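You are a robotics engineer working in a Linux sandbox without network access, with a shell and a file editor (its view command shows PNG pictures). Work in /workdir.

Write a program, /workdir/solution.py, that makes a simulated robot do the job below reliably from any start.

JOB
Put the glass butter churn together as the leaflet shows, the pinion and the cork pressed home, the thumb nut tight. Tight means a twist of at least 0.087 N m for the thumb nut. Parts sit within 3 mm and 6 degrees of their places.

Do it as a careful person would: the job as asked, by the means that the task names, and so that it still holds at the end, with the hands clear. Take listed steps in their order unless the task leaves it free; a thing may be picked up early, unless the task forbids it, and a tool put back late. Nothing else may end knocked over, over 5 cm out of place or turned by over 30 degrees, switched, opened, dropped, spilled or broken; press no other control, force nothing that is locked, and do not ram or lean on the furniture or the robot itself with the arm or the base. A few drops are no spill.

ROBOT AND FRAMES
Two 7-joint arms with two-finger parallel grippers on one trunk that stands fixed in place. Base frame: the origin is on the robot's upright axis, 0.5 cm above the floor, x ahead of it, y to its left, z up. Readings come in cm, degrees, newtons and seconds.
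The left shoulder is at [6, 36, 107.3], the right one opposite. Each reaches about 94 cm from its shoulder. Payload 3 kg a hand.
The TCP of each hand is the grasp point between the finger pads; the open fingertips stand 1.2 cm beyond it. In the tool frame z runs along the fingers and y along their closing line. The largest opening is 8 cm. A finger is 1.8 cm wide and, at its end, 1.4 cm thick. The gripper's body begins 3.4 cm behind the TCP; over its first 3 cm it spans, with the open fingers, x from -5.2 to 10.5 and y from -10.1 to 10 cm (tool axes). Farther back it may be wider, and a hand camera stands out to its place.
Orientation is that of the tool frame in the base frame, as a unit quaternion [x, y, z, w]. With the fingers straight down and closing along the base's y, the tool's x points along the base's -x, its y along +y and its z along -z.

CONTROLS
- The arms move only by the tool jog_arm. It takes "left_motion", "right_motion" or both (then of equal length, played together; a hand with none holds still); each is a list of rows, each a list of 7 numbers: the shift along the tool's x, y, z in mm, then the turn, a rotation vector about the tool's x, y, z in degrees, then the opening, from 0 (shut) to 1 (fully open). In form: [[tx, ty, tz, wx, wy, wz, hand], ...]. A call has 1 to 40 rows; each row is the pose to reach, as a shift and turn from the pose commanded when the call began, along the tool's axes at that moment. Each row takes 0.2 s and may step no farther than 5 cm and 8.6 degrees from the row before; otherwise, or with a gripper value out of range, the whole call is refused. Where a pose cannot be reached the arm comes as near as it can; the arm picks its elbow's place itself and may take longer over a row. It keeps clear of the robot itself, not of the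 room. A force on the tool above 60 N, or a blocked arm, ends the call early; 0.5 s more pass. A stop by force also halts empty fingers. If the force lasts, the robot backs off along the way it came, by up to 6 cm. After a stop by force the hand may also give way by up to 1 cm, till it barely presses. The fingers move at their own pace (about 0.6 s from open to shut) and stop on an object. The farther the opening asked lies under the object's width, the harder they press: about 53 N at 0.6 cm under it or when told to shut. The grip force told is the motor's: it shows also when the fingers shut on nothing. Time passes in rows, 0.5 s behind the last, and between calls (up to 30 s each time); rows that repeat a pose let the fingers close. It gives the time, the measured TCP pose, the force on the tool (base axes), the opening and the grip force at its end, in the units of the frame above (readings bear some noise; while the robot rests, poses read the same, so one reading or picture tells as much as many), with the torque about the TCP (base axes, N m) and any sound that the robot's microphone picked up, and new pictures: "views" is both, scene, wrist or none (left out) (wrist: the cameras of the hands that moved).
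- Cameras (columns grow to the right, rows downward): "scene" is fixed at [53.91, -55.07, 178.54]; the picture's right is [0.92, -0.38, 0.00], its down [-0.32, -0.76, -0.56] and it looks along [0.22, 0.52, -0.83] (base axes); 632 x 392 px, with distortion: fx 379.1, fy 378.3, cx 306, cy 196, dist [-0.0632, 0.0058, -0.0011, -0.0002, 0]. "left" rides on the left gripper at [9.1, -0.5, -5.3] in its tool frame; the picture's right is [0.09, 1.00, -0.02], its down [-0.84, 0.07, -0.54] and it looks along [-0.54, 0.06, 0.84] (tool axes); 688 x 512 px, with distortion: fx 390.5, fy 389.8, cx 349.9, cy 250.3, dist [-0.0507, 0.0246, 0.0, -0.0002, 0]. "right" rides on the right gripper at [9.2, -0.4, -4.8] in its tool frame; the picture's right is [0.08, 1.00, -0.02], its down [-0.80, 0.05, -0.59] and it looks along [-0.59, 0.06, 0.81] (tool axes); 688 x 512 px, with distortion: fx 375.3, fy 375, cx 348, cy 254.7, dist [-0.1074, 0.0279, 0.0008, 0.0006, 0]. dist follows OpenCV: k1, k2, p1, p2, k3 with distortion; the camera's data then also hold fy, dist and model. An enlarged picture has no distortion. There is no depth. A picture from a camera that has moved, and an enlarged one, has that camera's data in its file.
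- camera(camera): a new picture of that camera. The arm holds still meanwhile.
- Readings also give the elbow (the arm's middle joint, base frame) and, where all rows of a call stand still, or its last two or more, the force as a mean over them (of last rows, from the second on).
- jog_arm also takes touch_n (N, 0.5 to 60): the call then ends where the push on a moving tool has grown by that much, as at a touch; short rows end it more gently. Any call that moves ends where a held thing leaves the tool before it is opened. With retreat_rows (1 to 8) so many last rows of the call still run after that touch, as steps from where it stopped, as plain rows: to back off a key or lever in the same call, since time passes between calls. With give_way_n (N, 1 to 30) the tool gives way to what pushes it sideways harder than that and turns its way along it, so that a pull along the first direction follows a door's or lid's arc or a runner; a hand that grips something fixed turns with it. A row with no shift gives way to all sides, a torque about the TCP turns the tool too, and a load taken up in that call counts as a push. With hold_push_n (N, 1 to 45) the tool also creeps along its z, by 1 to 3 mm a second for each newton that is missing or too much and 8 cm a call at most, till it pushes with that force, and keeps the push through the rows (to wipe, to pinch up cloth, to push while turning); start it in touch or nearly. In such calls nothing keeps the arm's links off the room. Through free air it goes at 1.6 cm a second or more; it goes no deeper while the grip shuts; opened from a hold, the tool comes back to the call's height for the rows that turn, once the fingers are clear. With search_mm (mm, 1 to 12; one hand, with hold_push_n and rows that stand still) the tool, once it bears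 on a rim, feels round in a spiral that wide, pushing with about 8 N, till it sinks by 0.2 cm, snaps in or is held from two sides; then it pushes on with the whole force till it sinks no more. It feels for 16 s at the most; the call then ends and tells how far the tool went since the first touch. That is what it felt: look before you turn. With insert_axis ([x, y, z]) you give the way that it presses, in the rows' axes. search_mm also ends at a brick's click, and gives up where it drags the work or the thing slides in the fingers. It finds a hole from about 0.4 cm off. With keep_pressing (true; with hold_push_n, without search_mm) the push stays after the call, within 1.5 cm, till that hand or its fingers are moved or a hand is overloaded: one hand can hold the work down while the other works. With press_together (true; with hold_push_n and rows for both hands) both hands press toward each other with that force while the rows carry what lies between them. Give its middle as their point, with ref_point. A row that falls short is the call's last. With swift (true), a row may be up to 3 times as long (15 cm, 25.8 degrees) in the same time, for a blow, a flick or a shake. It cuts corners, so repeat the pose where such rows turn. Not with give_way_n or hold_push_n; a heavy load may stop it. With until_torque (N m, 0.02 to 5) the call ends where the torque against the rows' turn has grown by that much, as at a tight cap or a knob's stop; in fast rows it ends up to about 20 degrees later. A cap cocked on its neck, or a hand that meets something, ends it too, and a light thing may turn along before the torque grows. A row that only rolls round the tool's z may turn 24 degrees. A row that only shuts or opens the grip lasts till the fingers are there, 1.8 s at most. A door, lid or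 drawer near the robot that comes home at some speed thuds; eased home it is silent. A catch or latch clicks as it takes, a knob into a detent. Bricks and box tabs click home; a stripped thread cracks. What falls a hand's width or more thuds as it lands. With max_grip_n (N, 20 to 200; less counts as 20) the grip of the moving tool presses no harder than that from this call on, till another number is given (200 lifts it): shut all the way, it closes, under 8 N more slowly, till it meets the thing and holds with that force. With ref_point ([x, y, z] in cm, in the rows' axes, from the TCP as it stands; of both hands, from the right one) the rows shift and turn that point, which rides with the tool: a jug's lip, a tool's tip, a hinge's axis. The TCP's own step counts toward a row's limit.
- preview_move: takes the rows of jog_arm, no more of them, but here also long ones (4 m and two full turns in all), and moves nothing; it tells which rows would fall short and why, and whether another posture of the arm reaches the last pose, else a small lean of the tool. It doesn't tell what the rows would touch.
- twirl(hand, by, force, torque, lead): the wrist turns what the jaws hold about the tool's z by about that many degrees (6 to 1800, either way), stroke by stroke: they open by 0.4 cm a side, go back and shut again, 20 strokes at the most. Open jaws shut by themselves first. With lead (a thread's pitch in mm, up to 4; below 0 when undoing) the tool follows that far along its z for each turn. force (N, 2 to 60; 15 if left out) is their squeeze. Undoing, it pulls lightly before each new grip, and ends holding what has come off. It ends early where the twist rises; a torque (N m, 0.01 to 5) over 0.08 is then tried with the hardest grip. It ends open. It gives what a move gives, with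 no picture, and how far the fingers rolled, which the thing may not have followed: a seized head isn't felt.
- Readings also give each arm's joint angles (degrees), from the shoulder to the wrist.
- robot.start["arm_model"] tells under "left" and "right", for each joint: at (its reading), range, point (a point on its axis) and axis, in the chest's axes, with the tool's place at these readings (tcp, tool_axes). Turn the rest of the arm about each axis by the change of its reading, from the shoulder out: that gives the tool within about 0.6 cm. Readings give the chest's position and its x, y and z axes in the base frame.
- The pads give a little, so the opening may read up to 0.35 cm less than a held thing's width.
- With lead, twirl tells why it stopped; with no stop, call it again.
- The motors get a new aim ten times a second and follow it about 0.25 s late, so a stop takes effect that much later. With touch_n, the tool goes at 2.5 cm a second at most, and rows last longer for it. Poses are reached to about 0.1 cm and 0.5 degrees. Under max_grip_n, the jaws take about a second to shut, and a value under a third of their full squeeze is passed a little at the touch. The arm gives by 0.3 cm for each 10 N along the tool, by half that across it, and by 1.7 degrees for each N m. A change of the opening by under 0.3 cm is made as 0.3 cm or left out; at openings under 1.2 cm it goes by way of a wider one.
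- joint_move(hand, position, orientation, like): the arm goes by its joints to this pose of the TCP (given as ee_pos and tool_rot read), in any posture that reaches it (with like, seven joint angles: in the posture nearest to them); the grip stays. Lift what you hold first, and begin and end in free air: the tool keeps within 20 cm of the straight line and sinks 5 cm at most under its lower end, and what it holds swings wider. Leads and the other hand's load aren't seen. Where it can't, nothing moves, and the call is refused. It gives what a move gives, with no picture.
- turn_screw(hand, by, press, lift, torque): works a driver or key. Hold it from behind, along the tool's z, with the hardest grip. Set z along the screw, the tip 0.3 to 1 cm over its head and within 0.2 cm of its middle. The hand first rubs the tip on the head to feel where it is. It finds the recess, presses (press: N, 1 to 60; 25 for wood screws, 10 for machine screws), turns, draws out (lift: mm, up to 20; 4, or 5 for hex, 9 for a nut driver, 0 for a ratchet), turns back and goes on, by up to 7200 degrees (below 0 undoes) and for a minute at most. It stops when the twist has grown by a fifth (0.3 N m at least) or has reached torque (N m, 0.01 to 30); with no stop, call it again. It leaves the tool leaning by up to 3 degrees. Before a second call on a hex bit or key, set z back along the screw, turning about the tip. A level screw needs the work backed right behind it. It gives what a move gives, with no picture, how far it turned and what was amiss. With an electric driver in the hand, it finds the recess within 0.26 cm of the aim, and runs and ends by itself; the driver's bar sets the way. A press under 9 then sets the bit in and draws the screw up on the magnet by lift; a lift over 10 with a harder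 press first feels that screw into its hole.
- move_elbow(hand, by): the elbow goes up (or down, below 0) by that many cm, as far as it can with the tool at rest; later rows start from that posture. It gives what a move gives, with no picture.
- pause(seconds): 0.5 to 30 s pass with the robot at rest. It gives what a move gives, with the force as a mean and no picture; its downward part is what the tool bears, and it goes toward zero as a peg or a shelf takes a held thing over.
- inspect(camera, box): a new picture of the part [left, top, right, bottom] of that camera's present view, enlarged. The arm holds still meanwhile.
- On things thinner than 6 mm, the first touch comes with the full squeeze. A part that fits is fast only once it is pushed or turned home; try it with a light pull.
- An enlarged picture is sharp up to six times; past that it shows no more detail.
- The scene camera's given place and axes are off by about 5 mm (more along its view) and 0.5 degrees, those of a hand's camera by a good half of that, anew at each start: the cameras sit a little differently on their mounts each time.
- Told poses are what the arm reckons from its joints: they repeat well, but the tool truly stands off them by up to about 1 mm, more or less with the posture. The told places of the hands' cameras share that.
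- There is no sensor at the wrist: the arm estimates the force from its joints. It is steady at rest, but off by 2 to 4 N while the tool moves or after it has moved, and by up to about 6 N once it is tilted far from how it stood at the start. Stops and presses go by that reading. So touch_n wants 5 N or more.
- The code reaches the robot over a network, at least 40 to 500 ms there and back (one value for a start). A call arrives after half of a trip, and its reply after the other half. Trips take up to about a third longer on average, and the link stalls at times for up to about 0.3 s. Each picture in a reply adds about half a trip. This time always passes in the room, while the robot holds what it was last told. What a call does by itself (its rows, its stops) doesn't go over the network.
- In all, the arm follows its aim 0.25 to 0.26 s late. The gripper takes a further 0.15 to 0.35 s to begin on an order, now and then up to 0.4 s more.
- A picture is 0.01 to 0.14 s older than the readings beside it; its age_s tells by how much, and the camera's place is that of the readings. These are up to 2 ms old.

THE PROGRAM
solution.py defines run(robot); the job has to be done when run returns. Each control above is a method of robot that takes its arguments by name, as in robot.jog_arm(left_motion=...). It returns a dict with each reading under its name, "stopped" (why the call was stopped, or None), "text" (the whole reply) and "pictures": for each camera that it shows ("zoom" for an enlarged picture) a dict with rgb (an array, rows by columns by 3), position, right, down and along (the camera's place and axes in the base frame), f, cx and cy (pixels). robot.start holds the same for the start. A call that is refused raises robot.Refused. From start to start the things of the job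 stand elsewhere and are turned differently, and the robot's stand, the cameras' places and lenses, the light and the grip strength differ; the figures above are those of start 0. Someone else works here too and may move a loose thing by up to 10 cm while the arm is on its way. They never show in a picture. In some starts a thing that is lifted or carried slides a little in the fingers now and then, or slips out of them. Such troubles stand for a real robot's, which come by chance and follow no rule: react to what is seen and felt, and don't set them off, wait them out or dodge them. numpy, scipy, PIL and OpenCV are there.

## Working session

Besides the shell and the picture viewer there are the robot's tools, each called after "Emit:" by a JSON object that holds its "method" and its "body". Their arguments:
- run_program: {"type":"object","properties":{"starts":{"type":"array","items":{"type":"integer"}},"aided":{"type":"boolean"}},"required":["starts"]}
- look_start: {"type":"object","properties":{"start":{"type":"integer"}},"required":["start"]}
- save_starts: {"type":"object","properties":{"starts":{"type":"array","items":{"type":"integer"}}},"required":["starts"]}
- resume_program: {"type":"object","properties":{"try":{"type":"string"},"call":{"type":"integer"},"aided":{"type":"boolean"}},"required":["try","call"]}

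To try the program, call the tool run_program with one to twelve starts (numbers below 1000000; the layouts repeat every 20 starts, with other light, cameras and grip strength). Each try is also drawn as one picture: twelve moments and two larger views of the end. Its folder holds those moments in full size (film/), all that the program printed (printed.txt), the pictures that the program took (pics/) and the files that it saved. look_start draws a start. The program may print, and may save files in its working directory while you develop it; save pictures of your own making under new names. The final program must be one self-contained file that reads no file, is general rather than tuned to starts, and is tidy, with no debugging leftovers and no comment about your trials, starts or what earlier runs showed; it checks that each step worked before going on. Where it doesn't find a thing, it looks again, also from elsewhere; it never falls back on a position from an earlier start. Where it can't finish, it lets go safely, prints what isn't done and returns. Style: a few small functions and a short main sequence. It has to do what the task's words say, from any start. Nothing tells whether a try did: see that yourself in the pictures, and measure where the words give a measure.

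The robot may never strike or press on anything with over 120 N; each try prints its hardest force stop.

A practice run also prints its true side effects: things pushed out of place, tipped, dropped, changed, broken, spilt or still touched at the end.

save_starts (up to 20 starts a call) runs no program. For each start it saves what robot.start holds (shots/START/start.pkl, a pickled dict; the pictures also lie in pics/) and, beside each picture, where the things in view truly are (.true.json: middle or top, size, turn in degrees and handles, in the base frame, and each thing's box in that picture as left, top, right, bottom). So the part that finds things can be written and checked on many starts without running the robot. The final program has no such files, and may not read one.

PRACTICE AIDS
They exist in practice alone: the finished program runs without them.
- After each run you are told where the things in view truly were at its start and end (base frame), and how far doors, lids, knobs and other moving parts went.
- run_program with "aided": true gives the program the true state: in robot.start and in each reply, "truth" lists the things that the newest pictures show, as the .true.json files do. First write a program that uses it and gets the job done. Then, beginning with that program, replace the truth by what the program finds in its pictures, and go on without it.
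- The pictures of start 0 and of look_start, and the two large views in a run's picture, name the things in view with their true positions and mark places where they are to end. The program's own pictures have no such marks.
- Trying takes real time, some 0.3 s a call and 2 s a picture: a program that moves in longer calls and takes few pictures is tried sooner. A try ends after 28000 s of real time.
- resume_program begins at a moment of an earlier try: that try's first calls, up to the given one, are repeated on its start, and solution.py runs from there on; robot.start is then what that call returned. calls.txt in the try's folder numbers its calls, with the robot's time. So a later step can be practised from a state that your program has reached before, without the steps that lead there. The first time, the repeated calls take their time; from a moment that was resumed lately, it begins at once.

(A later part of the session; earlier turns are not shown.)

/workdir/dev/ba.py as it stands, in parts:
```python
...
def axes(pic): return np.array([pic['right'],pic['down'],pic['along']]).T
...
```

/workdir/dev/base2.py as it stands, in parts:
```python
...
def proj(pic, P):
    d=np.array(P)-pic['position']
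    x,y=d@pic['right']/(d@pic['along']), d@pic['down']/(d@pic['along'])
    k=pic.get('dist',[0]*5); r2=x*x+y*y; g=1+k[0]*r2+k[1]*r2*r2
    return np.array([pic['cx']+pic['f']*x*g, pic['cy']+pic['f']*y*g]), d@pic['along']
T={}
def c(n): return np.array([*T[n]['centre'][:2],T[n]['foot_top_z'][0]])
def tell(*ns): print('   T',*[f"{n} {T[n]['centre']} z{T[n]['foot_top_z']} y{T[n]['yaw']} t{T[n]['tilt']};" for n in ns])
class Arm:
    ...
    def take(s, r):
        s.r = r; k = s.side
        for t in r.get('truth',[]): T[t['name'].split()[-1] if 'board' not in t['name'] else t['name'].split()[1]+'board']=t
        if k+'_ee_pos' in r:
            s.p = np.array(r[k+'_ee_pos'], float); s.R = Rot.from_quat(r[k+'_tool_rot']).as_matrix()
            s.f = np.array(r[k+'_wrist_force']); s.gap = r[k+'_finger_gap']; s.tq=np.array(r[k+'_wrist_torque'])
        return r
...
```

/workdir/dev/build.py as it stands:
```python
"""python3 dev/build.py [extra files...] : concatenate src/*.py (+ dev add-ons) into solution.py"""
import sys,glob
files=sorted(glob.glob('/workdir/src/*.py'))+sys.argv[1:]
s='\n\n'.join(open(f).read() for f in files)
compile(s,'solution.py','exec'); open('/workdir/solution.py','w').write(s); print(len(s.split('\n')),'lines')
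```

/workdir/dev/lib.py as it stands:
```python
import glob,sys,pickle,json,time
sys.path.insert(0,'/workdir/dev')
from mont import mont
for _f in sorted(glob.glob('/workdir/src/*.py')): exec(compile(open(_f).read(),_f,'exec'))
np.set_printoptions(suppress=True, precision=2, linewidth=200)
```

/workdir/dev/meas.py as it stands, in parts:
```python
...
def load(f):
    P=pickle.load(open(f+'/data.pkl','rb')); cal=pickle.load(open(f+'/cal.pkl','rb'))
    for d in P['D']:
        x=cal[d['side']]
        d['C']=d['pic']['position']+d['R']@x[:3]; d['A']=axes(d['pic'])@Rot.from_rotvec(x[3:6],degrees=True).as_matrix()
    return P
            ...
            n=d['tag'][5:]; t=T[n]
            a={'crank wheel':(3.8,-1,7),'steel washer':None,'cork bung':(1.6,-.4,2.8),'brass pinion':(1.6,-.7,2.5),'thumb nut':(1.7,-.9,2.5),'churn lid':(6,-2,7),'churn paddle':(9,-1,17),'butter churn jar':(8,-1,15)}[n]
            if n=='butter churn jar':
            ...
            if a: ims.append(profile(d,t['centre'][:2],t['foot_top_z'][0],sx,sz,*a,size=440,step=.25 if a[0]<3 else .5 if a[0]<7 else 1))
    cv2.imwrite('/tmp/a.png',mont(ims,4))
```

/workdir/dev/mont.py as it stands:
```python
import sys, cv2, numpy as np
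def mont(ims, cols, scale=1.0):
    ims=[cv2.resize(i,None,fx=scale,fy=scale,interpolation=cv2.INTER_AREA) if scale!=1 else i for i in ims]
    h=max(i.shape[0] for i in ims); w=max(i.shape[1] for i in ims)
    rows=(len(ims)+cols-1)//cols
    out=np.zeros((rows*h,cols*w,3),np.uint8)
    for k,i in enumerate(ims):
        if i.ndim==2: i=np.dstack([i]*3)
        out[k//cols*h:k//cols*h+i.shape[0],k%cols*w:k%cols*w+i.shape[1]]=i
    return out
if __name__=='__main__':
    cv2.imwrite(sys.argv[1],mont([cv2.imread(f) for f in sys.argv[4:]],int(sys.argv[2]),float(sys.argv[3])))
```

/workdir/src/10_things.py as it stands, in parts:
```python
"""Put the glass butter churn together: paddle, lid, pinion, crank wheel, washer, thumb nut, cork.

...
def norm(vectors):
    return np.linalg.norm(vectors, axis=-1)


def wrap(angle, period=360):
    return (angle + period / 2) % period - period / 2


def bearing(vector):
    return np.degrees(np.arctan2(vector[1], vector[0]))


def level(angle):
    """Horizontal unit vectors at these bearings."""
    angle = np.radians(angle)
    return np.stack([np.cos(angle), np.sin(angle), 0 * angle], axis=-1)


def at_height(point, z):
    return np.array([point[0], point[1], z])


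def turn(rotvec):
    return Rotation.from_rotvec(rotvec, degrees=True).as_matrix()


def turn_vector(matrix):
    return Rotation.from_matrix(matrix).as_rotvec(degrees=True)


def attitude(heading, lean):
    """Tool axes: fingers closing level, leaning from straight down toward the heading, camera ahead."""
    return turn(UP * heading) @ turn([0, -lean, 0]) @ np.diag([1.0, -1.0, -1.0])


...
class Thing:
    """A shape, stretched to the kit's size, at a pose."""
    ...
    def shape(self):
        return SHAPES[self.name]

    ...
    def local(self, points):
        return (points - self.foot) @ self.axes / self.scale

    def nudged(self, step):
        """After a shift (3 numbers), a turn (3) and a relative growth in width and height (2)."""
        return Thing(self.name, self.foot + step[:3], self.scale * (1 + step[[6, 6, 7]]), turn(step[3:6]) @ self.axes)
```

```bash
cd /workdir && cat > src/20_vision.py <<'E'
# ---------------------------------------------------------------- seeing

# Ranges of log(red / green) and log(blue / green), against the room's mean tint.
COLOURS = {
    "teal": ((-1.5, -0.2), (-0.35, 0.35)),
    "red": ((0.42, 3.0), (-0.22, 0.8)),
    "brass": ((0.08, 0.75), (-4.0, -0.6)),
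    "wood": ((0.14, 0.42), (-0.8, -0.15)),
    "steel": ((-0.12, 0.1), (-0.09, 0.3)),
}


def chroma(rgb):
    logs = np.log(cv2.GaussianBlur(rgb.astype(np.float32), (0, 0), 1.0) + 6)
    return logs[..., [0, 2]] - logs[..., [1]]


def sample(image, pixels):
    """The image's values at these pixels; zero outside it."""
    flat = pixels.reshape(-1, 2).astype(np.float32)
    grid = np.pad(flat, ((0, -len(flat) % 1024), (0, 0))).reshape(-1, 1024, 2)
    values = cv2.remap(image, grid, None, cv2.INTER_LINEAR).reshape(-1, *image.shape[2:])
    return values[:len(flat)].reshape(pixels.shape[:-1] + image.shape[2:])


class View:
    """A hand camera's picture, with the camera's place corrected as the hand has found it to be."""

    def __init__(self, picture, hand):
        self.rgb = np.asarray(picture["rgb"], np.float32)
        self.size = np.array(self.rgb.shape[1::-1])
        self.focal = np.array([picture["f"], picture.get("fy", picture["f"])])
        self.middle = np.array([picture["cx"], picture["cy"]])
        self.dist = np.array(picture.get("dist", np.zeros(5)), float)
        self.tcp, self.tool, self.gap, self.tint = hand.tcp, hand.axes, hand.gap, hand.tint
        told = np.column_stack([picture[key] for key in ("right", "down", "along")])
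        twist = hand.axes @ hand.camera_turn @ hand.axes.T
        self.eye = hand.tcp + twist @ (picture["position"] - hand.tcp) + hand.axes @ hand.camera_shift
        self.axes = twist @ told
        self.smooth = cv2.GaussianBlur(self.rgb, (0, 0), 1.0)

    def project(self, points):
        seen = (points - self.eye) @ self.axes
        flat = seen[..., :2] / np.maximum(seen[..., 2:], 0.1)
        square = np.minimum((flat ** 2).sum(-1, keepdims=True), 2)
        return self.middle + self.focal * flat * (1 + square * (self.dist[0] + square * self.dist[1]))

    def ray(self, pixel):
        flat = ((np.asarray(pixel) - self.middle) / self.focal).reshape(1, 1, 2)
        ray = self.axes @ np.append(cv2.undistortPoints(flat, np.eye(3), self.dist), 1)
        return ray / norm(ray)

    def density(self, point):
        """Pixels per cm at a point."""
        return self.focal[0] / max((point - self.eye) @ self.axes[:, 2], 3)

    def shows(self, points, border=3):
        pixels = self.project(points)
        return np.all((pixels > border) & (pixels < self.size - 1 - border), axis=-1)

    def mask(self, colour):
        low, high = np.transpose(COLOURS[colour])
        hue = chroma(self.rgb) - self.tint
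        return np.all((hue > low) & (hue < high), axis=-1).astype(np.float32)

    def grain(self, blur):
        """Each pixel's edge direction as a vector of the doubled angle, up to 1 long at a clear edge."""
        image = cv2.GaussianBlur(self.rgb, (0, 0), blur)
        dy, dx = np.gradient(image * blur, axis=(0, 1))
        xx, yy, xy = (dx * dx).sum(-1), (dy * dy).sum(-1), (dx * dy).sum(-1)
        return (np.dstack([xx - yy, 2 * xy]) / (xx + yy + 12)[..., None]).astype(np.float32)


def behind_thing(points, eye, thing):
    """Which points a thing's drums hide from the eye."""
    start = thing.local(points)
    way = thing.local(eye) - start
    hidden = np.zeros(len(points), bool)
    for radius, bottom, top, x in thing.shape.drums:
        enter = np.maximum((bottom + 0.02 - start[:, 2]) / way[:, 2], 0)
        leave = (top - 0.02 - start[:, 2]) / way[:, 2]
        off = start[:, :2] - [x, 0]
        nearest = np.clip(-(off * way[:, :2]).sum(1) / (norm(way[:, :2]) ** 2 + 1e-9), enter, leave)
        hidden |= (enter < leave) & (norm(off + nearest[:, None] * way[:, :2]) < radius - 0.004)
    return hidden


def behind_fingers(points, view):
    start = (points - view.tcp) @ view.tool
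    way = (view.eye - points) @ view.tool + 1e-9
    hidden = np.zeros(len(points), bool)
    for box in (((-1.05, -0.06, -1.3), (1.0, 1.45, 1.3)), ((-1.2, 0.5, -4), (1.25, 2.5, -0.5))):
        for side in (-1, 1):
            times = ((np.array(box) + [0, view.gap / 2, 0])[:, None] * [1, side, 1] - start) / way
            hidden |= np.maximum(times.min(0).max(1), 0) < times.max(0).min(1)
    return hidden


def edge_points(shape, eye, spacing):
    """Points on a shape's edges as the eye would see them, and the edges' directions there."""
    circles, wires, points, ways = list(shape.rings), list(shape.wires), [], []
    for radius, bottom, top, x in shape.drums:
        circles += [(radius, top, x), (radius, bottom, x)]
        off = eye[:2] - [x, 0]
        if norm(off) > 1.5 * radius:
            spread = np.degrees(np.arccos(radius / norm(off)))
            sides = level(bearing(off) + np.array([-spread, spread])) * radius + [x, 0, 0]
            wires += [(side + UP * bottom, side + UP * top) for side in sides]
    for radius, z, x in circles:
        angles = np.linspace(0, 360, int(np.clip(6.3 * radius / spacing, 12, 120)), endpoint=False)
        points.append(level(angles) * radius + [x, 0, z])
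        ways.append(level(angles + 90))
    for start, end in wires:
        count = int(np.ceil(norm(np.cross(end - start, (eye - end) / norm(eye - end))) / spacing - 0.3))
        points.append(start + (np.arange(count)[:, None] + 0.5) / max(count, 1) * (end - start))
        ways.append(np.tile((end - start) / norm(end - start), (count, 1)))
    return np.vstack(points), np.vstack(ways)


def outline(thing, view, spacing, others=()):
    """A thing's unhidden edge points, in its own frame, and the edges' normals in the picture."""
    points, ways = edge_points(thing.shape, thing.local(view.eye), spacing)
    world = thing.world(points)
    hidden = behind_fingers(world, view) & (thing.name != "pads")
    for body in (thing, *others):
        hidden |= behind_thing(world, view.eye, body)
    along = (view.project(thing.world(points + 0.01 * ways)) - view.project(world))[~hidden]
    return points[~hidden], along[:, ::-1] * [1, -1] / (norm(along)[:, None] + 1e-9)


def match(view, grain, mask, thing, shifts, others):
    """How well the thing's edges and colour agree with the picture after each of these shifts."""
    points, normals = outline(thing, view, 0.25, others)
    if len(points) < 8:
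        return np.zeros(len(shifts))
    stride = len(points) // 90 + 1
    (nx, ny), world = normals[::stride].T, thing.world(points[::stride])
    edges = sample(grain, view.project(world + shifts[:, None]))
    score = (edges[..., 0] * (nx * nx - ny * ny) + edges[..., 1] * 2 * nx * ny).mean(1)
    if mask is None:
        return score
    radius, z = thing.shape.patch
    patch = thing.world(level(np.arange(0, 360, 30)) * radius + UP * z)
    return score + 0.5 * sample(mask, view.project(patch + shifts[:, None])).mean(1)


def search(views, guess, radius, step, yaws=(0,), count=1, others=()):
    """The best matches for a thing on a level grid around a guess, each at least 2 cm from the better ones."""
    ticks = np.arange(-int(radius / step), int(radius / step) + 1) * step
    shifts = np.stack(np.meshgrid(ticks, ticks, [0.0]), -1).reshape(-1, 3)
    shifts = shifts[norm(shifts) <= radius + 1e-6]
    turned = [replace(guess, axes=turn(UP * yaw) @ guess.axes) for yaw in yaws]
    scores = 0
    for view in views:
        grain = view.grain(max(0.7, 0.4 * step * view.density(guess.foot)))
        mask = view.mask(guess.shape.colour) if guess.shape.colour else None
        scores = scores + np.array([match(view, grain, mask, thing, shifts, others) for thing in turned])
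    found = []
    for _ in range(count):
        yaw, place = np.unravel_index(scores.argmax(), scores.shape)
        found.append(replace(turned[yaw], foot=guess.foot + shifts[place]))
        scores[:, norm(shifts - shifts[place]) < 2] = -9
    return found


def nearest_edges(view, pixels, normals, reach):
    """For each pixel, how far along its normal the picture's edge lies, and how clear that is (0 to 1)."""
    offsets = np.arange(-reach - 2, reach + 2.1, 0.5)
    profile = sample(view.smooth, pixels[:, None] + offsets[:, None] * normals[:, None])
    slope, offsets = norm(profile[:, 4:] - profile[:, :-4]) / 2, offsets[3:-3]
    before, here, after = slope[:, :-2], slope[:, 1:-1], slope[:, 2:]
    merit = np.sqrt(here) * (here >= before) * (here > after) * np.exp(-0.7 * (offsets / reach) ** 2)
    best = (np.arange(len(pixels)), merit.argmax(1))
    fraction = (after - before)[best] / np.maximum(2 * (2 * here - before - after)[best], 1e-6)
    clear = (merit[best] > 0) * here[best] ** 2 / (here[best] ** 2 + 4)
    return offsets[best[1]] + 0.5 * np.clip(fraction, -0.5, 0.5), clear


def edge_errors(view, thing, reach, others):
    """The distances from a thing's edges to the picture's, how clear those are, and how a nudge moves them."""
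    points, normals = outline(thing, view, 5 / view.density(thing.foot), others)
    shown = view.shows(thing.world(points), reach + 3)
    points, normals = points[shown], normals[shown]
    if len(points) < 8:
        return np.zeros(1), np.zeros(1), np.zeros((1, 8))
    pixels = view.project(thing.world(points))
    slopes = [((view.project(thing.nudged(step).world(points)) - pixels) * normals).sum(1) * 1e3
              for step in np.eye(8) / 1e3]
    return *nearest_edges(view, pixels, normals, reach), np.column_stack(slopes)


def freedom(place=1.0, height=0.05, tilt=0.0, yaw=10.0, width=0.0, tallness=0.0):
    """How far a fit may take each of a thing's numbers from the guess."""
    return np.array([place, place, height, tilt, tilt, yaw, width, tallness]) + 1e-6


def fit(views, guess, spread, others=(), reach=8):
    """Pulls a thing's edges onto the pictures'. Gives the thing and the share of its edges that are there."""
    step = np.zeros(8)
    for reach in np.ceil(np.geomspace(reach, 1.9, 6)):
        errors = [edge_errors(view, guess.nudged(step), reach, others) for view in views]
        distance, clear, slopes = map(np.concatenate, zip(*errors))
        change = np.zeros(8)
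        for tolerance in reach * np.array([1, 0.5, 0.35, 0.3]):
            weights = 0.3 * clear / (1 + ((distance - slopes @ change) / tolerance) ** 2) ** 2
            normal = (slopes.T * weights) @ slopes + np.diag(spread ** -2)
            change = np.linalg.solve(normal, (slopes.T * weights) @ distance - step / spread ** 2)
        step += change
    return guess.nudged(step), np.mean((clear > 0.4) & (abs(distance - slopes @ change) < 1.3))
E
cat > dev/viz.py <<'E'
from types import SimpleNamespace as NS
def mkview(d,cal=None,tint=np.zeros(2)):
    h=NS(tcp=np.array(d['p']),axes=np.array(d['R']),gap=d['gap'],tint=tint,camera_turn=np.eye(3),camera_shift=np.zeros(3))
    if cal is not None: h.camera_turn,h.camera_shift=cal
    return View(d['pic'],h)
def draw(view,things,others=(),text=''):
    im=np.clip(view.rgb[...,::-1],0,255).astype(np.uint8).copy()
    for t in things:
        pts,_=outline(t,view,7/view.density(t.foot),others)
        for u in view.project(t.world(pts)):
            if np.all(abs(u)<5000): cv2.circle(im,(int(u[0]*8),int(u[1]*8)),8,(0,255,255),-1,cv2.LINE_AA,3)
    cv2.putText(im,text,(5,22),0,.7,(0,0,0),4); cv2.putText(im,text,(5,22),0,.7,(255,255,255),1)
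    return im
E
echo "exec(open('/workdir/dev/viz.py').read())" >> dev/lib.py
cat > /tmp/a.py <<'E'
exec(open('/workdir/dev/lib.py').read())
ims=[]
for f in (4,8,9):
    P=pickle.load(open(f'runs/005_start{f}/data.pkl','rb')); cal=pickle.load(open(f'runs/005_start{f}/cal.pkl','rb'))
    for side in ('left','right'):
        F=[d for d in P['D'] if d['tag']=='finger' and d['side']==side][:2]
        V=[mkview(d) for d in F]; v=V[0]
        g=Thing('pads',v.tcp,np.ones(3),v.tool)
        t0=time.time()
        c=[fit(V,search(V,replace(g,foot=g.foot+UP*z),1.2,.08)[0],freedom(.5,.5,.3,.3),reach=12) for z in np.arange(-.9,.91,.3)]
        t,q=max(c,key=lambda a:a[1])
        print(f,side,np.array([a[1] for a in c]),-(t.foot-g.foot)@v.tool,turn_vector(v.tool.T@t.axes),cal[side][:6],round(time.time()-t0,1))
        ims+=[draw(v,[t]) for v in V]
cv2.imwrite('/tmp/a.png',mont(ims,4,.5))
E
python3 /tmp/a.py
```

```text
4 left [0.58 0.7  0.54 1.   0.78 0.51 0.41] [ 0.21 -0.18 -0.01] [-0.19  0.05 -0.04] [ 0.27 -0.16  0.12 -0.36 -0.14 -0.02] 0.5
4 right [0.66 0.58 1.   0.8  0.62 0.42 0.23] [ 0.32 -0.12 -0.26] [-0.27 -0.11  0.16] [ 0.24 -0.1  -0.34  0.4  -0.21 -0.26] 0.5
8 left [0.5  0.73 0.61 0.76 0.51 0.5  0.43] [-0.59  0.04  0.06] [ 0.11 -0.06 -0.08] [-0.14  0.21 -0.35  0.01  0.03 -0.1 ] 0.5
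8 right [0.57 0.73 0.8  0.97 0.95 0.88 0.8 ] [-0.4   0.27  0.08] [0.05 0.01 0.06] [-0.1   0.27 -0.21 -0.5   0.23 -0.  ] 0.5
9 left [0.67 0.69 0.94 0.79 0.55 0.55 0.6 ] [ 0.13  0.22 -0.19] [-0.4  -0.03  0.07] [-0.24  0.26  0.36 -0.01 -0.26  0.12] 0.5
9 right [0.5  1.   0.76 0.54 0.4  0.24 0.34] [ 0.31  0.17 -0.61] [ 0.27  0.06 -0.02] [ 0.35  0.15 -0.64 -0.28  0.33  0.07] 0.5
```

View /tmp/a.png

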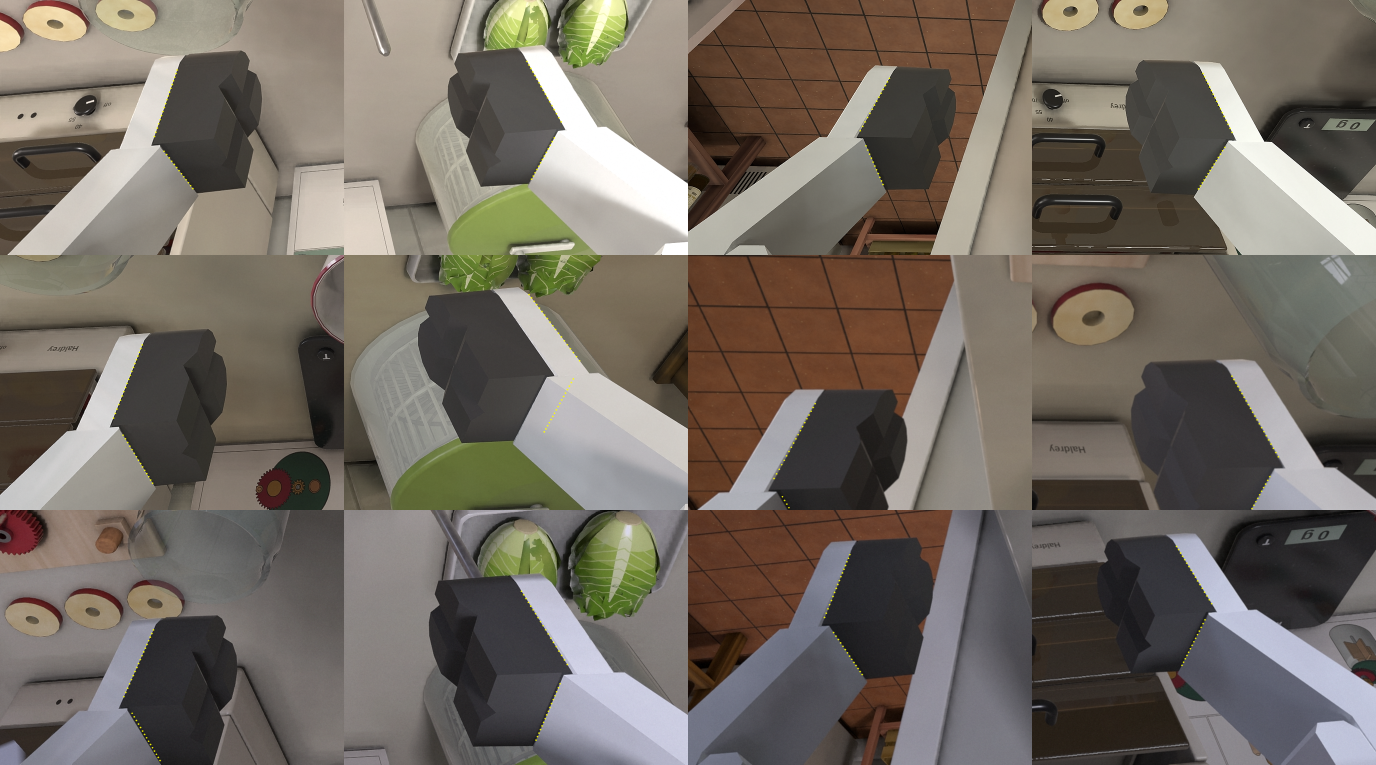

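```bash
cd /workdir && cat dev/ba.py | head -70; cat > /tmp/a.py <<'E'
exec(open('/workdir/dev/lib.py').read())
ims=[]
for f in (4,8,9):
    P=pickle.load(open(f'runs/005_start{f}/data.pkl','rb')); cal=pickle.load(open(f'runs/005_start{f}/cal.pkl','rb'))
    for side in ('left','right'):
        x=cal[side]; print(f,side,x)
        F=[d for d in P['D'] if d['tag']=='finger' and d['side']==side][:2]
        for d in F:
            v=mkview(d); v.eye=v.eye+d['R']@x[:3]; v.axes=v.axes@turn(x[3:6])
            ims.append(draw(v,[Thing('pads',v.tcp,np.ones(3),v.tool)]))
cv2.imwrite('/tmp/a.png',mont(ims,4,.5))
E
python3 /tmp/a.py
```

```text
import pickle, cv2, numpy as np, sys
from scipy.spatial.transform import Rotation as Rot
from scipy.optimize import least_squares
np.set_printoptions(suppress=True, precision=3, linewidth=200)
def norm_pts(pic,uv):
    K=np.array([[pic['f'],0,pic['cx']],[0,pic.get('fy',pic['f']),pic['cy']],[0,0,1]])
    n=cv2.undistortPointsIter(np.array(uv,float).reshape(-1,1,2),K,np.array(pic.get('dist',[0]*5),float),None,None,(3,30,1e-9)).reshape(-1,2)
    return np.c_[n,np.ones(len(n))]
def axes(pic): return np.array([pic['right'],pic['down'],pic['along']]).T
def ba(D,side,off=0.0,verbose=True):
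    W=[d for d in D if d['side']==side and d['tag']=='wide']
    sift=cv2.SIFT_create(contrastThreshold=0.015,enable_precise_upscale=True)
    F=[]
    for d in W:
        k,de=sift.detectAndCompute(cv2.cvtColor(d['pic']['rgb'],cv2.COLOR_RGB2GRAY),None)
        F.append((np.array([x.pt for x in k])+off,de))
    M=[]
    for i in range(len(W)):
        for j in range(i):
            m=[a for a,b in cv2.BFMatcher().knnMatch(F[i][1],F[j][1],k=2) if a.distance<0.75*b.distance]
            if len(m)<8: continue
            M.append([i,j,norm_pts(W[i]['pic'],F[i][0][[a.queryIdx for a in m]]),norm_pts(W[j]['pic'],F[j][0][[a.trainIdx for a in m]])])
    def res(x,split=False):
        out=[]
        dR=Rot.from_rotvec(x[3:6],degrees=True).as_matrix()
        for i,j,a,b in M:
            ci=W[i]['pic']['position']+W[i]['R']@x[:3]; cj=W[j]['pic']['position']+W[j]['R']@x[:3]
            s=np.array([1+x[6],1+x[6],1])
            ra=(a*s)@(axes(W[i]['pic'])@dR).T; rb=(b*s)@(axes(W[j]['pic'])@dR).T
            t=cj-ci
            e=np.cross(ra,rb)@t/np.sqrt(np.sum(np.cross(ra,t)**2,1)+np.sum(np.cross(rb,t)**2,1))*380
            out.append(e)
        return out if split else np.concatenate(out)
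    x=np.zeros(7)
    for th in (12,4,1.5):
        for m,e in zip(M,res(x,True)):
            ok=abs(e)<th; m[2]=m[2][ok]; m[3]=m[3][ok]
        s=least_squares(res,x,loss='cauchy',f_scale=th/5); x=s.x
    e=res(x); cov=np.linalg.inv(s.jac.T@s.jac)*e.var()
    if verbose: print(side,len(e),'med',np.median(abs(e)).round(3),x,np.sqrt(np.diag(cov)))
    return x
if __name__=='__main__':
  for f in sys.argv[1:]:
    P=pickle.load(open(f+'/data.pkl','rb'))
    P['cal']={s:ba(P['D'],s) for s in ('left','right')}
    for s in ('left','right'):
        print([ (d['R'].T@(d['pic']['position']-d['p'])).round(2) for d in P['D'] if d['side']==s and d['tag']=='wide'][:4])
    pickle.dump(P['cal'],open(f+'/cal.pkl','wb'))
4 left [ 0.27 -0.16  0.12 -0.36 -0.14 -0.02  0.  ]
4 right [ 0.24 -0.1  -0.34  0.4  -0.21 -0.26  0.  ]
8 left [-0.14  0.21 -0.35  0.01  0.03 -0.1  -0.  ]
8 right [-0.1   0.27 -0.21 -0.5   0.23 -0.   -0.01]
9 left [-0.24  0.26  0.36 -0.01 -0.26  0.12  0.01]
9 right [ 0.35  0.15 -0.64 -0.28  0.33  0.07  0.  ]
```

View /tmp/a.png

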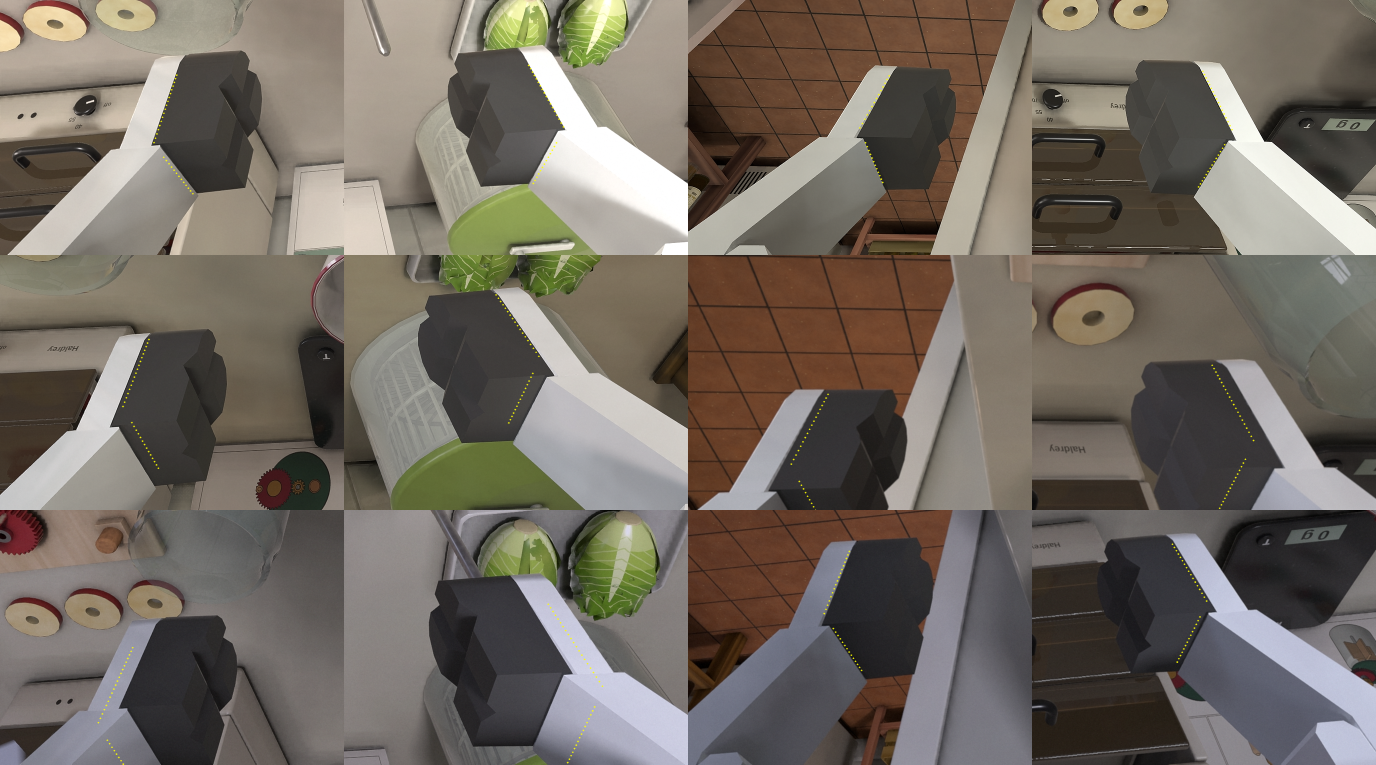

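```bash
cd /workdir && cat > /tmp/a.py <<'E'
exec(open('/workdir/dev/lib.py').read())
NM={'crank wheel':'wheel','steel washer':'washer','cork bung':'cork','brass pinion':'pinion','thumb nut':'nut','churn lid':'lid','churn paddle':'paddle','butter churn jar':'jar'}
TOP=dict(wheel=1.2,washer=.3,cork=2.2,pinion=1.82,nut=1.7,lid=1.6)
ims=[]
for f in (4,8,9):
    P=pickle.load(open(f'runs/005_start{f}/data.pkl','rb')); cal=pickle.load(open(f'runs/005_start{f}/cal.pkl','rb')); T=P['T']
    sx=T['churn lid']['size'][0]/11.4; sz=T['churn paddle']['size'][2]/16.4
    for side in ('left','right'):
        F=[d for d in P['D'] if d['tag']=='finger' and d['side']==side][:2]
        V=[mkview(d) for d in F]; v=V[0]
        g=Thing('pads',v.tcp,np.ones(3),v.tool); ray=(v.eye-v.tcp)/norm(v.eye-v.tcp)
        c=[fit(V,search(V,replace(g,foot=g.foot+ray*z),1.6,.08)[0],freedom(.5,.5,.01,.3),reach=12) for z in np.arange(-1.8,1.81,.2)]
        t,q=max(c,key=lambda a:a[1]); ct=t.axes.T@v.tool; cs=(v.tcp-t.foot)@t.axes
        print(f,side,q,cs)
        W=[d for d in P['D'] if d['tag']=='wide' and d['side']==side]; tint=np.median(chroma(W[3]['pic']['rgb']).reshape(-1,2),0)
        for n in ['churn lid'] if side=='left' else ['steel washer','brass pinion','thumb nut']:
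          for mode in ('pad','ba'):
            A=0;b=0;L=[];Q=[]
            for d in P['D']:
                if not d['tag'].endswith(n): continue
                v=mkview(d,(ct,cs),tint)
                g=Thing(NM[n],np.array([*T[n]['centre'][:2],T[n]['foot_top_z'][0]]),np.array([sx,sx,sz]),turn(UP*T[n]['yaw']))
                t,q=fit([v],search([v],g,1,.06)[0],freedom(1,.01,0,5,.05)); Q.append(q)
                if mode=='pad' and f==8: ims.append(draw(v,[t]))
                px=v.project(t.world(UP*TOP[t.name]))
                if mode=='ba': x=cal[side]; v=mkview(d); v.eye=v.eye+d['R']@x[:3]; v.axes=v.axes@turn(x[3:6]); v.focal=v.focal/(1+x[6])
                r=v.ray(px); M=np.eye(3)-np.outer(r,r); A=A+M; b=b+M@v.eye; L.append((M,v.eye))
            X=np.linalg.solve(A,b); print('   ',NM[n],mode,X-g.world(UP*TOP[t.name]),'res',np.array([norm(M@(X-e)) for M,e in L]),np.array(Q))
cv2.imwrite('/tmp/a.png',mont(ims,5,.5))
E
python3 /tmp/a.py
```

```text
4 left 0.9767441860465116 [ 0.21 -0.19 -0.01]
    lid pad [ 0.13 -0.15 -0.15] res [0.17 0.08 0.08 0.12] [0.49 0.85 0.68 0.71]
    lid ba [ 0.06 -0.04 -0.06] res [0.02 0.02 0.05 0.04] [0.49 0.85 0.68 0.71]
4 right 0.8987341772151899 [ 0.31 -0.14 -0.26]
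    washer pad [-0.05 -0.11  0.3 ] res [0.15 0.07 0.09] [0.91 0.93 0.88]
    washer ba [ 0.02 -0.09  0.05] res [0.06 0.04 0.02] [0.91 0.93 0.88]
    pinion pad [-0.04 -0.24  0.09] res [0.14 0.04 0.11] [0.89 0.79 0.84]
    pinion ba [ 0.05 -0.05  0.04] res [0.02 0.03 0.01] [0.89 0.79 0.84]
    nut pad [-0.06 -0.1   0.22] res [0.15 0.08 0.08] [0.57 0.69 0.64]
    nut ba [-0.03 -0.01  0.05] res [0.03 0.03 0.  ] [0.57 0.69 0.64]
8 left 1.0 [-0.22  0.24 -0.13]
    lid pad [-0.05 -0.07 -0.09] res [0.07 0.02 0.05 0.05] [0.57 0.8  0.78 0.7 ]
    lid ba [-0.07 -0.01 -0.08] res [0.02 0.01 0.02 0.03] [0.57 0.8  0.78 0.7 ]
8 right 0.9736842105263158 [-0.4   0.27  0.08]
    washer pad [ 0.18 -0.05 -0.29] res [0.2  0.07 0.13] [0.89 0.86 0.85]
    washer ba [ 0.03 -0.1  -0.06] res [0.01 0.04 0.04] [0.89 0.86 0.85]
    pinion pad [ 0.09  0.11 -0.26] res [0.14 0.04 0.11] [0.89 0.75 0.83]
    pinion ba [-0.08  0.05 -0.15] res [0.02 0.06 0.07] [0.89 0.75 0.83]
    nut pad [ 0.09 -0.01 -0.3 ] res [0.17 0.08 0.11] [0.7  0.68 0.7 ]
    nut ba [-0.06 -0.08 -0.17] res [0.02 0.05 0.05] [0.7  0.68 0.7 ]
9 left 0.9789473684210527 [ 0.13  0.21 -0.17]
    lid pad [ 0.02 -0.09 -0.12] res [0.08 0.03 0.05 0.07] [0.55 0.76 0.78 0.71]
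    lid ba [-0.01  0.01  0.07] res [0.04 0.01 0.04 0.06] [0.55 0.76 0.78 0.71]
9 right 0.9545454545454546 [ 0.3   0.18 -0.61]
    washer pad [ 0.05  0.16 -0.28] res [0.22 0.11 0.11] [0.99 0.9  0.85]
    washer ba [-0.03  0.07 -0.06] res [0.04 0.05 0.01] [0.99 0.9  0.85]
    pinion pad [ 0.01  0.2  -0.1 ] res [0.19 0.07 0.12] [0.82 0.7  0.79]
    pinion ba [-0.15  0.05 -0.04] res [0.03 0.05 0.02] [0.82 0.7  0.79]
    nut pad [-0.05  0.15 -0.26] res [0.2  0.13 0.07] [0.42 0.66 0.51]
    nut ba [-0.09  0.02 -0.05] res [0.05 0.04 0.03] [0.42 0.66 0.51]
```

```bash
cd /workdir && cat > src/30_hand.py <<'E'
# ---------------------------------------------------------------- a hand and its camera

class Hand:
    """One arm. It keeps the last readings (tcp, axes, gap) and the pose it was sent to (aim, heading, lean)."""

    def __init__(self, robot, side):
        self.robot, self.side = robot, side
        self.outward = 1 if side == "left" else -1
        self.shoulder = np.add(robot.start["chest position"], [6, 36 * self.outward, 0])
        self.read(robot.start)
        self.heading, self.opening = 180 * self.outward, min(self.gap, 8)
        self.accept_pose()
        self.camera_turn, self.camera_shift, self.tint = np.eye(3), np.zeros(3), np.zeros(2)
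        self.lens = self.look()

    def read(self, reply):
        self.reply = reply
        self.tcp = np.array(reply[self.side + "_ee_pos"], float)
        self.axes = Rotation.from_quat(reply[self.side + "_tool_rot"]).as_matrix()
        self.gap = reply[self.side + "_finger_gap"]
        self.twist = reply[self.side + "_wrist_torque"][2]

    def accept_pose(self):
        """Takes the measured pose as the commanded one."""
        self.aim, self.aim_axes = self.tcp, self.axes
        self.heading += wrap(bearing(self.axes[:, 1]) + 90 - self.heading)
        self.lean = np.degrees(np.arcsin(self.axes[2, 0]))

    def facing(self, point):
        return bearing(point - self.shoulder)

    def row(self, point, axes, opening):
        shift, spin = (point - self.aim) @ self.aim_axes * 10, turn_vector(self.aim_axes.T @ axes)
        return [float(value) for value in (*shift, *spin, opening / 8)]

    def jog(self, rows, **options):
        self.read(self.robot.jog_arm(**{self.side + "_motion": rows}, **options))
        return self.reply["stopped"]

    def move(self, point, heading=None, lean=None, step=3.0, **options):
        """Moves on a straight line, `step` cm a row. Gives the reason if it was stopped on the way."""
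        start = np.array([*self.aim, self.heading, self.lean])
        goal = np.array([*point, self.heading if heading is None else heading, self.lean if lean is None else lean])
        rolls_only = max(abs(start[4]), abs(goal[4])) < 1e-6
        count = max(norm((goal - start)[:3]) / step, norm((goal - start)[3:]) / (16 if rolls_only else 7.5), 1)
        stations = np.linspace(start, goal, int(np.ceil(count)) + 1)[1:]
        for leg in np.array_split(stations, len(stations) // 40 + 1):
            stopped = self.jog([self.row(at[:3], attitude(*at[3:]), self.opening) for at in leg], **options)
            if stopped:
                self.heading = min(leg, key=lambda at: norm(at[:3] - self.tcp)
                                   + norm(turn_vector(self.axes.T @ attitude(*at[3:]))))[3]
                self.accept_pose()
                return stopped
            self.aim, (self.heading, self.lean) = leg[-1, :3], leg[-1, 3:]
            self.aim_axes = attitude(self.heading, self.lean)
        return None

    def settle(self, within=0.03):
        """Works off the error that the joints' friction leaves."""
        for _ in range(7):
            error, skew = self.aim - self.tcp, turn_vector(self.aim_axes @ self.axes.T)
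            if norm(error * [1, 1, 0.5]) < within and norm(skew) < 15 * within:
                return
            self.jog([self.row(self.aim + 0.8 * error, turn(0.8 * skew) @ self.aim_axes, self.opening)])

    def grip(self, opening, **options):
        self.opening = min(opening, 8)
        self.jog([self.row(self.aim, self.aim_axes, self.opening)] * 2, **options)

    def look(self):
        return View(self.robot.camera(camera=self.side)["pictures"][self.side], self)

    def zoom(self, point, radius):
        """An enlarged picture of what lies within `radius` of a point."""
        lens = self.lens
        point = lens.tcp + lens.tool @ ((point - self.tcp) @ self.axes)
        half = lens.size / 2 * np.clip(2.2 * radius * lens.density(point) / lens.size[1], 1 / 6, 0.99)
        middle = np.clip(lens.project(point), half, lens.size - half)
        box = [int(edge) for edge in (*(middle - half), *(middle + half))]
        return View(self.robot.inspect(camera=self.side, box=box)["pictures"]["zoom"], self)

    def calibrate(self):
        """Corrects the camera's told place by where it sees the open finger pads."""
        self.grip(8)
        pads = Thing("pads", self.tcp, np.ones(3), self.axes)
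        views = [self.zoom(pads.world([0.4, 4.8 * side, 0]), 2.2) for side in (-1, 1)]
        sight = (views[0].eye - self.tcp) / norm(views[0].eye - self.tcp)
        starts = [search(views, replace(pads, foot=self.tcp + sight * off), 1.6, 0.08)[0]
                  for off in np.arange(-1.8, 1.9, 0.2)]
        seen, share = max((fit(views, start, freedom(0.5, 0.5, 0.1, 0.3), reach=12) for start in starts),
                          key=lambda found: found[1])
        if share > 0.8:
            self.camera_turn, self.camera_shift = seen.axes.T @ self.axes, (self.tcp - seen.foot) @ seen.axes
            self.lens = self.look()
        return share > 0.8
E
cat > dev/rec.py <<'E'
# ---- dev: record views and truth
import pickle
np.set_printoptions(suppress=True, precision=2, linewidth=200)
REC=[]; TRUTH={}; TAG=['']
def _key(n): return n.split()[-1] if 'board' not in n else n.split()[1]+'board'
def _truth(r):
    for t in r.get('truth',[]) or []: TRUTH[_key(t['name'])]=t
    return r
class Spy:
    def __init__(s,robot): s._r=robot; s.start=_truth(robot.start); s.Refused=robot.Refused; s.n=0
    def __getattr__(s,k):
        def f(**kw): s.n+=1; return _truth(getattr(s._r,k)(**kw))
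        return f
_vinit=View.__init__
def _v(self,picture,hand):
    _vinit(self,picture,hand); self.index=len(REC)
    pic=dict(picture); pic['png']=cv2.imencode('.png',np.asarray(pic.pop('rgb'),np.uint8))[1]
    REC.append(dict(pic=pic,side=hand.side,p=hand.tcp,R=hand.axes,gap=hand.gap,tint=hand.tint,cal=(hand.camera_turn,hand.camera_shift),tag=TAG[0],T=dict(TRUTH)))
View.__init__=_v
def true_thing(n,T=TRUTH):
    t=T[n]; sx=T['jar']['size'][0]/11.6; sz=T['jar']['size'][2]/13.16
    return Thing(n,np.array([*t['centre'][:2],t['foot_top_z'][0]]),np.array([sx,sx,sz]),turn(UP*t['yaw']))
E
cat > dev/collect.py <<'E'
def run(robot):
    robot=Spy(robot)
    try:
        H=[Hand(robot,s) for s in ('left','right')]
        for h in H:
            TAG[0]='pads'; print(h.calibrate(),h.camera_shift,turn_vector(h.camera_turn))
        for h in H:
            TAG[0]='survey'
            for y in (14,32):
                p=np.array([62,y*h.outward,h.aim[2]-(4 if y==14 else 0)])
                print(h.move(p,h.facing(p),35,step=4),h.reply[h.side+'_joint angles'],(h.tcp-p)); h.look()
        zc=TRUTH['jar']['foot_top_z'][0]; top=TRUTH['paddle']['foot_top_z'][1]
        for h,names in zip(H,(('paddle','jar','lid'),('pinion','cork','wheel','nut','washer'))):
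            for n in names:
                t=true_thing(n); z=TRUTH[n]['foot_top_z'][1]; a=h.facing(t.foot); TAG[0]=n
                r=dict(paddle=4.5,jar=7,lid=6.6,wheel=4.5).get(n,2)
                c=at_height(t.foot,dict(paddle=z-8,lid=z-4,wheel=z-5).get(n,z))
                hi=top+4 if h.side=='left' else zc+17
                p=c-level(a)*4
                h.move(at_height(p,hi),a); h.look(); h.zoom(c,r+.5)
                if n in ('paddle','jar','cork','pinion'): h.move(at_height(c+level(a)*(n!='jar'),hi-1)); h.zoom(c,r); continue
                lo=z+(6 if n=='lid' else 3)
                h.move(at_height(p,lo+(n!='lid')*2),touch_n=15); h.zoom(c,r)
                h.move(at_height(c,lo),touch_n=15); h.zoom(c,r)
                if n in ('lid','wheel'):
                    h.move(at_height(c,hi-4)); h.move(at_height(c,hi)-level(a)*3,lean=0); h.zoom(c,r)
                    h.move(h.aim,a+180*h.outward); h.zoom(c,r); print(h.reply[h.side+'_joint angles'],h.tcp-h.aim)
                    h.move(h.aim,a); h.move(h.aim,lean=35)
                else: h.move(at_height(c,hi))
            if h.side=='left': h.move([55,36,hi],0)
            print(h.reply['time'],h.reply[h.side+'_joint angles'])
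    finally:
        pickle.dump(REC,open('rec.pkl','wb'))
E
python3 dev/build.py dev/rec.py dev/collect.py; df -h /workdir | tail -1; du -sh runs
```

```text
497 lines
/dev/vda        252G  1.9G   80G   3% /
418M	runs
```

Emit:
{"method": "run_program", "body": {"starts": [8,9], "aided": true}}

```text
start 8: the program crashed; ended at 75 s after 48 calls; force stops 0; side effects: none; picture: runs/014_start8/film.png
truly, at the start (base frame, cm): butter churn jar middle [75.7, -1.8, 97.9], turned 17.0 degrees; churn paddle middle [69.6, 40.9, 100.4], turned -165.0 degrees; churn lid middle [65.0, 23.2, 95.3], turned -114.0 degrees; crank wheel middle [71.6, -24.2, 96.7], turned 146.0 degrees; steel washer middle [74.3, -34.3, 93.7], turned -4.0 degrees; cork bung middle [75.8, -13.6, 93.8], turned 146.0 degrees; brass pinion middle [65.1, -16.3, 93.4], turned 22.0 degrees; thumb nut middle [64.6, -30.4, 93.4], turned 25.0 degrees; churn gear board middle [69.6, -24.1, 92.6], turned -94.0 degrees; churn lid board middle [68.6, 30.8, 93.3], turned -93.0 degrees; apple ring middle [87.1, -28.4, 91.9], turned 177.0 degrees; apple ring middle [87.0, -20.7, 92.0], turned -3.0 degrees; breakfast bowl middle [91.6, 20.7, 95.3], turned -3.0 degrees; apple ring middle [86.9, -13.0, 91.9], turned -3.0 degrees
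truly, at the end (base frame, cm): butter churn jar middle [75.7, -1.8, 97.9], turned 17.0 degrees; churn paddle middle [69.6, 40.9, 100.4], turned -165.0 degrees; churn lid middle [65.0, 23.2, 95.3], turned -114.0 degrees; crank wheel middle [71.6, -24.2, 96.7], turned 146.0 degrees; steel washer middle [74.3, -34.3, 93.7], turned -4.0 degrees; cork bung middle [75.8, -13.6, 93.8], turned 146.0 degrees; brass pinion middle [65.1, -16.3, 93.4], turned 22.0 degrees; thumb nut middle [64.6, -30.4, 93.4], turned 25.0 degrees; churn gear board middle [69.6, -24.1, 92.6], turned -94.0 degrees; churn lid board middle [68.6, 30.8, 93.3], turned -93.0 degrees; apple ring middle [86.9, -13.0, 91.9], turned -3.0 degrees; apple ring middle [87.0, -20.7, 92.0], turned -3.0 degrees; apple ring middle [87.1, -28.4, 91.9], turned 177.0 degrees; fruit dryer top tray middle [107.4, -22.2, 109.2], slid to 0.0 (shut 0.0, open 17.1); fruit dryer middle tray middle [107.4, -22.2, 104.1], slid to 0.0 (shut 0.0, open 17.1); fruit dryer bottom tray middle [107.4, -22.2, 98.9], slid to 0.0 (shut 0.0, open 17.1)
truly, parts that move: fruit dryer heat dial turns from 0 (shut) to 210 (open) degrees: 0 at the start, 0 to 0 on the way, 0 at the end; fruit dryer top tray slides from 0 (shut) to 171 (open) mm: 0 at the start, 0 to 0 on the way, 0 at the end; fruit dryer middle tray slides from 0 (shut) to 171 (open) mm: 0 at the start, 0 to 0 on the way, 0 at the end; kitchen scale tare button slides from 0 (shut) to 2 (open) mm: -0 at the start, -0 to -0 on the way, -0 at the end; fruit dryer bottom tray slides from 0 (shut) to 171 (open) mm: 0 at the start, 0 to 0 on the way, 0 at the end
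True [-0.22  0.25 -0.12] [ 0.05 -0.   -0.19]
True [ 0.97 -1.2  -0.77] [-0.01  0.   -0.  ]
None [17.3, -10.7, 3.9, 121.4, 1.3, 34.2, -180.9] [0.04 0.04 0.01]
None [9.0, -17.8, -4.7, 128.4, -2.5, 34.4, -178.3] [-0.02  0.03  0.06]
None [22.0, -8.4, -0.5, 127.7, -0.4, 25.5, -179.9] [0.02 0.03 0.05]
None [12.8, -15.6, -8.5, 134.8, -5.1, 25.6, -176.3] [-0.02  0.03  0.06]
[13.3, 2.4, -1.1, 107.7, 0.0, 69.6, 0.2] [-0.01  0.04  0.1 ]
69.7 [4.6, -25.9, -5.0, 150.4, -5.2, 20.5, -176.1]
Traceback (most recent call last):
  File "solution.py", line 478, in run
    t=true_thing(n); z=TRUTH[n]['foot_top_z'][1]; a=h.facing(t.foot); TAG[0]=n
  File "solution.py", line 460, in true_thing
    t=T[n]; sx=T['jar']['size'][0]/11.6; sz=T['jar']['size'][2]/13.16
      ~^^^
KeyError: 'cork'

start 9: the program crashed; ended at 54 s after 48 calls; force stops 0; side effects: none; picture: runs/014_start9/film.png
truly, at the start (base frame, cm): butter churn jar middle [68.0, 8.9, 90.4], turned 125.0 degrees; churn paddle middle [69.1, 41.1, 93.0], turned -65.0 degrees; churn lid middle [68.0, 27.9, 87.7], turned -139.0 degrees; crank wheel middle [74.0, -14.1, 89.1], turned 153.0 degrees; steel washer middle [77.2, -21.8, 86.0], turned 3.0 degrees; cork bung middle [76.2, -5.3, 86.2], turned 3.0 degrees; brass pinion middle [68.5, -5.7, 85.8], turned -40.0 degrees; thumb nut middle [67.8, -24.5, 85.7], turned 16.0 degrees; churn gear board middle [72.4, -14.3, 84.9], turned -87.0 degrees; churn lid board middle [68.0, 34.5, 85.6], turned -85.0 degrees; apple ring middle [88.8, -19.4, 84.2], turned -177.0 degrees; apple ring middle [88.0, -12.4, 84.2], turned -177.0 degrees; apple ring middle [87.3, -5.4, 84.2], turned -177.0 degrees
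truly, at the end (base frame, cm): butter churn jar middle [68.0, 8.9, 90.4], turned 125.0 degrees; churn paddle middle [69.1, 41.1, 93.0], turned -65.0 degrees; churn lid middle [68.0, 27.9, 87.7], turned -139.0 degrees; crank wheel middle [74.0, -14.1, 89.1], turned 153.0 degrees; steel washer middle [77.2, -21.8, 86.0], turned 3.0 degrees; cork bung middle [76.2, -5.3, 86.2], turned 3.0 degrees; brass pinion middle [68.5, -5.7, 85.8], turned -40.0 degrees; churn gear board middle [72.4, -14.3, 84.9], turned -87.0 degrees; apple ring middle [87.3, -5.4, 84.2], turned -177.0 degrees; churn lid board middle [68.0, 34.5, 85.6], turned -85.0 degrees; apple ring middle [88.0, -12.4, 84.2], turned -177.0 degrees; apple ring middle [88.8, -19.4, 84.2], turned -177.0 degrees; fruit dryer heat dial middle [98.3, -12.4, 87.2], turned to 0.0 degrees (shut 0.0, open 210.0); larder cupboard drawer middle [86.3, -4.6, 71.5], slid to 0.0 (shut 0.0, open 56.5); fruit dryer top tray middle [106.7, -12.0, 101.9], slid to 0.0 (shut 0.0, open 16.2); fruit dryer middle tray middle [106.7, -12.0, 96.6], slid to 0.0 (shut 0.0, open 16.2)
truly, parts that move: fruit dryer heat dial turns from 0 (shut) to 210 (open) degrees: 0 at the start, 0 to 0 on the way, 0 at the end; salad spinner crank turns from 0 (shut) to 360 (open) degrees: -0 at the start, -0 to -0 on the way, -0 at the end; larder cupboard drawer slides from 0 (shut) to 565 (open) mm: 0 at the start, 0 to 0 on the way, 0 at the end; kitchen scale tare button slides from 0 (shut) to 2 (open) mm: -0 at the start, -0 to -0 on the way, -0 at the end; fruit dryer top tray slides from 0 (shut) to 162 (open) mm: 0 at the start, 0 to 0 on the way, 0 at the end; fruit dryer middle tray slides from 0 (shut) to 162 (open) mm: 0 at the start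, 0 to 0 on the way, 0 at the end
True [ 0.15  0.22 -0.16] [ 0.06  0.   -0.21]
True [ 0.29  0.2  -0.61] [-0.08  0.    0.31]
None [27.0, -7.0, -5.5, 129.6, -1.1, 22.4, -179.5] [ 0.06 -0.01 -0.09]
None [16.9, -14.4, -12.9, 137.1, -7.2, 21.9, -174.9] [-0.04  0.   -0.07]
None [16.0, -5.9, 5.4, 131.1, 1.6, 19.6, -181.0] [ 0.04  0.03 -0.02]
None [7.8, -12.8, -3.7, 138.4, -1.2, 19.7, -179.4] [-0.03  0.02 -0.02]
[27.1, 9.6, -20.7, 110.1, 3.9, 60.8, -2.7] [-0.01  0.02  0.02]
49.8 [8.0, -18.3, -10.3, 156.2, -11.9, 6.6, -171.6]
Traceback (most recent call last):
  File "solution.py", line 478, in run
    t=true_thing(n); z=TRUTH[n]['foot_top_z'][1]; a=h.facing(t.foot); TAG[0]=n
  File "solution.py", line 460, in true_thing
    t=T[n]; sx=T['jar']['size'][0]/11.6; sz=T['jar']['size'][2]/13.16
      ~^^^
KeyError: 'cork'
```

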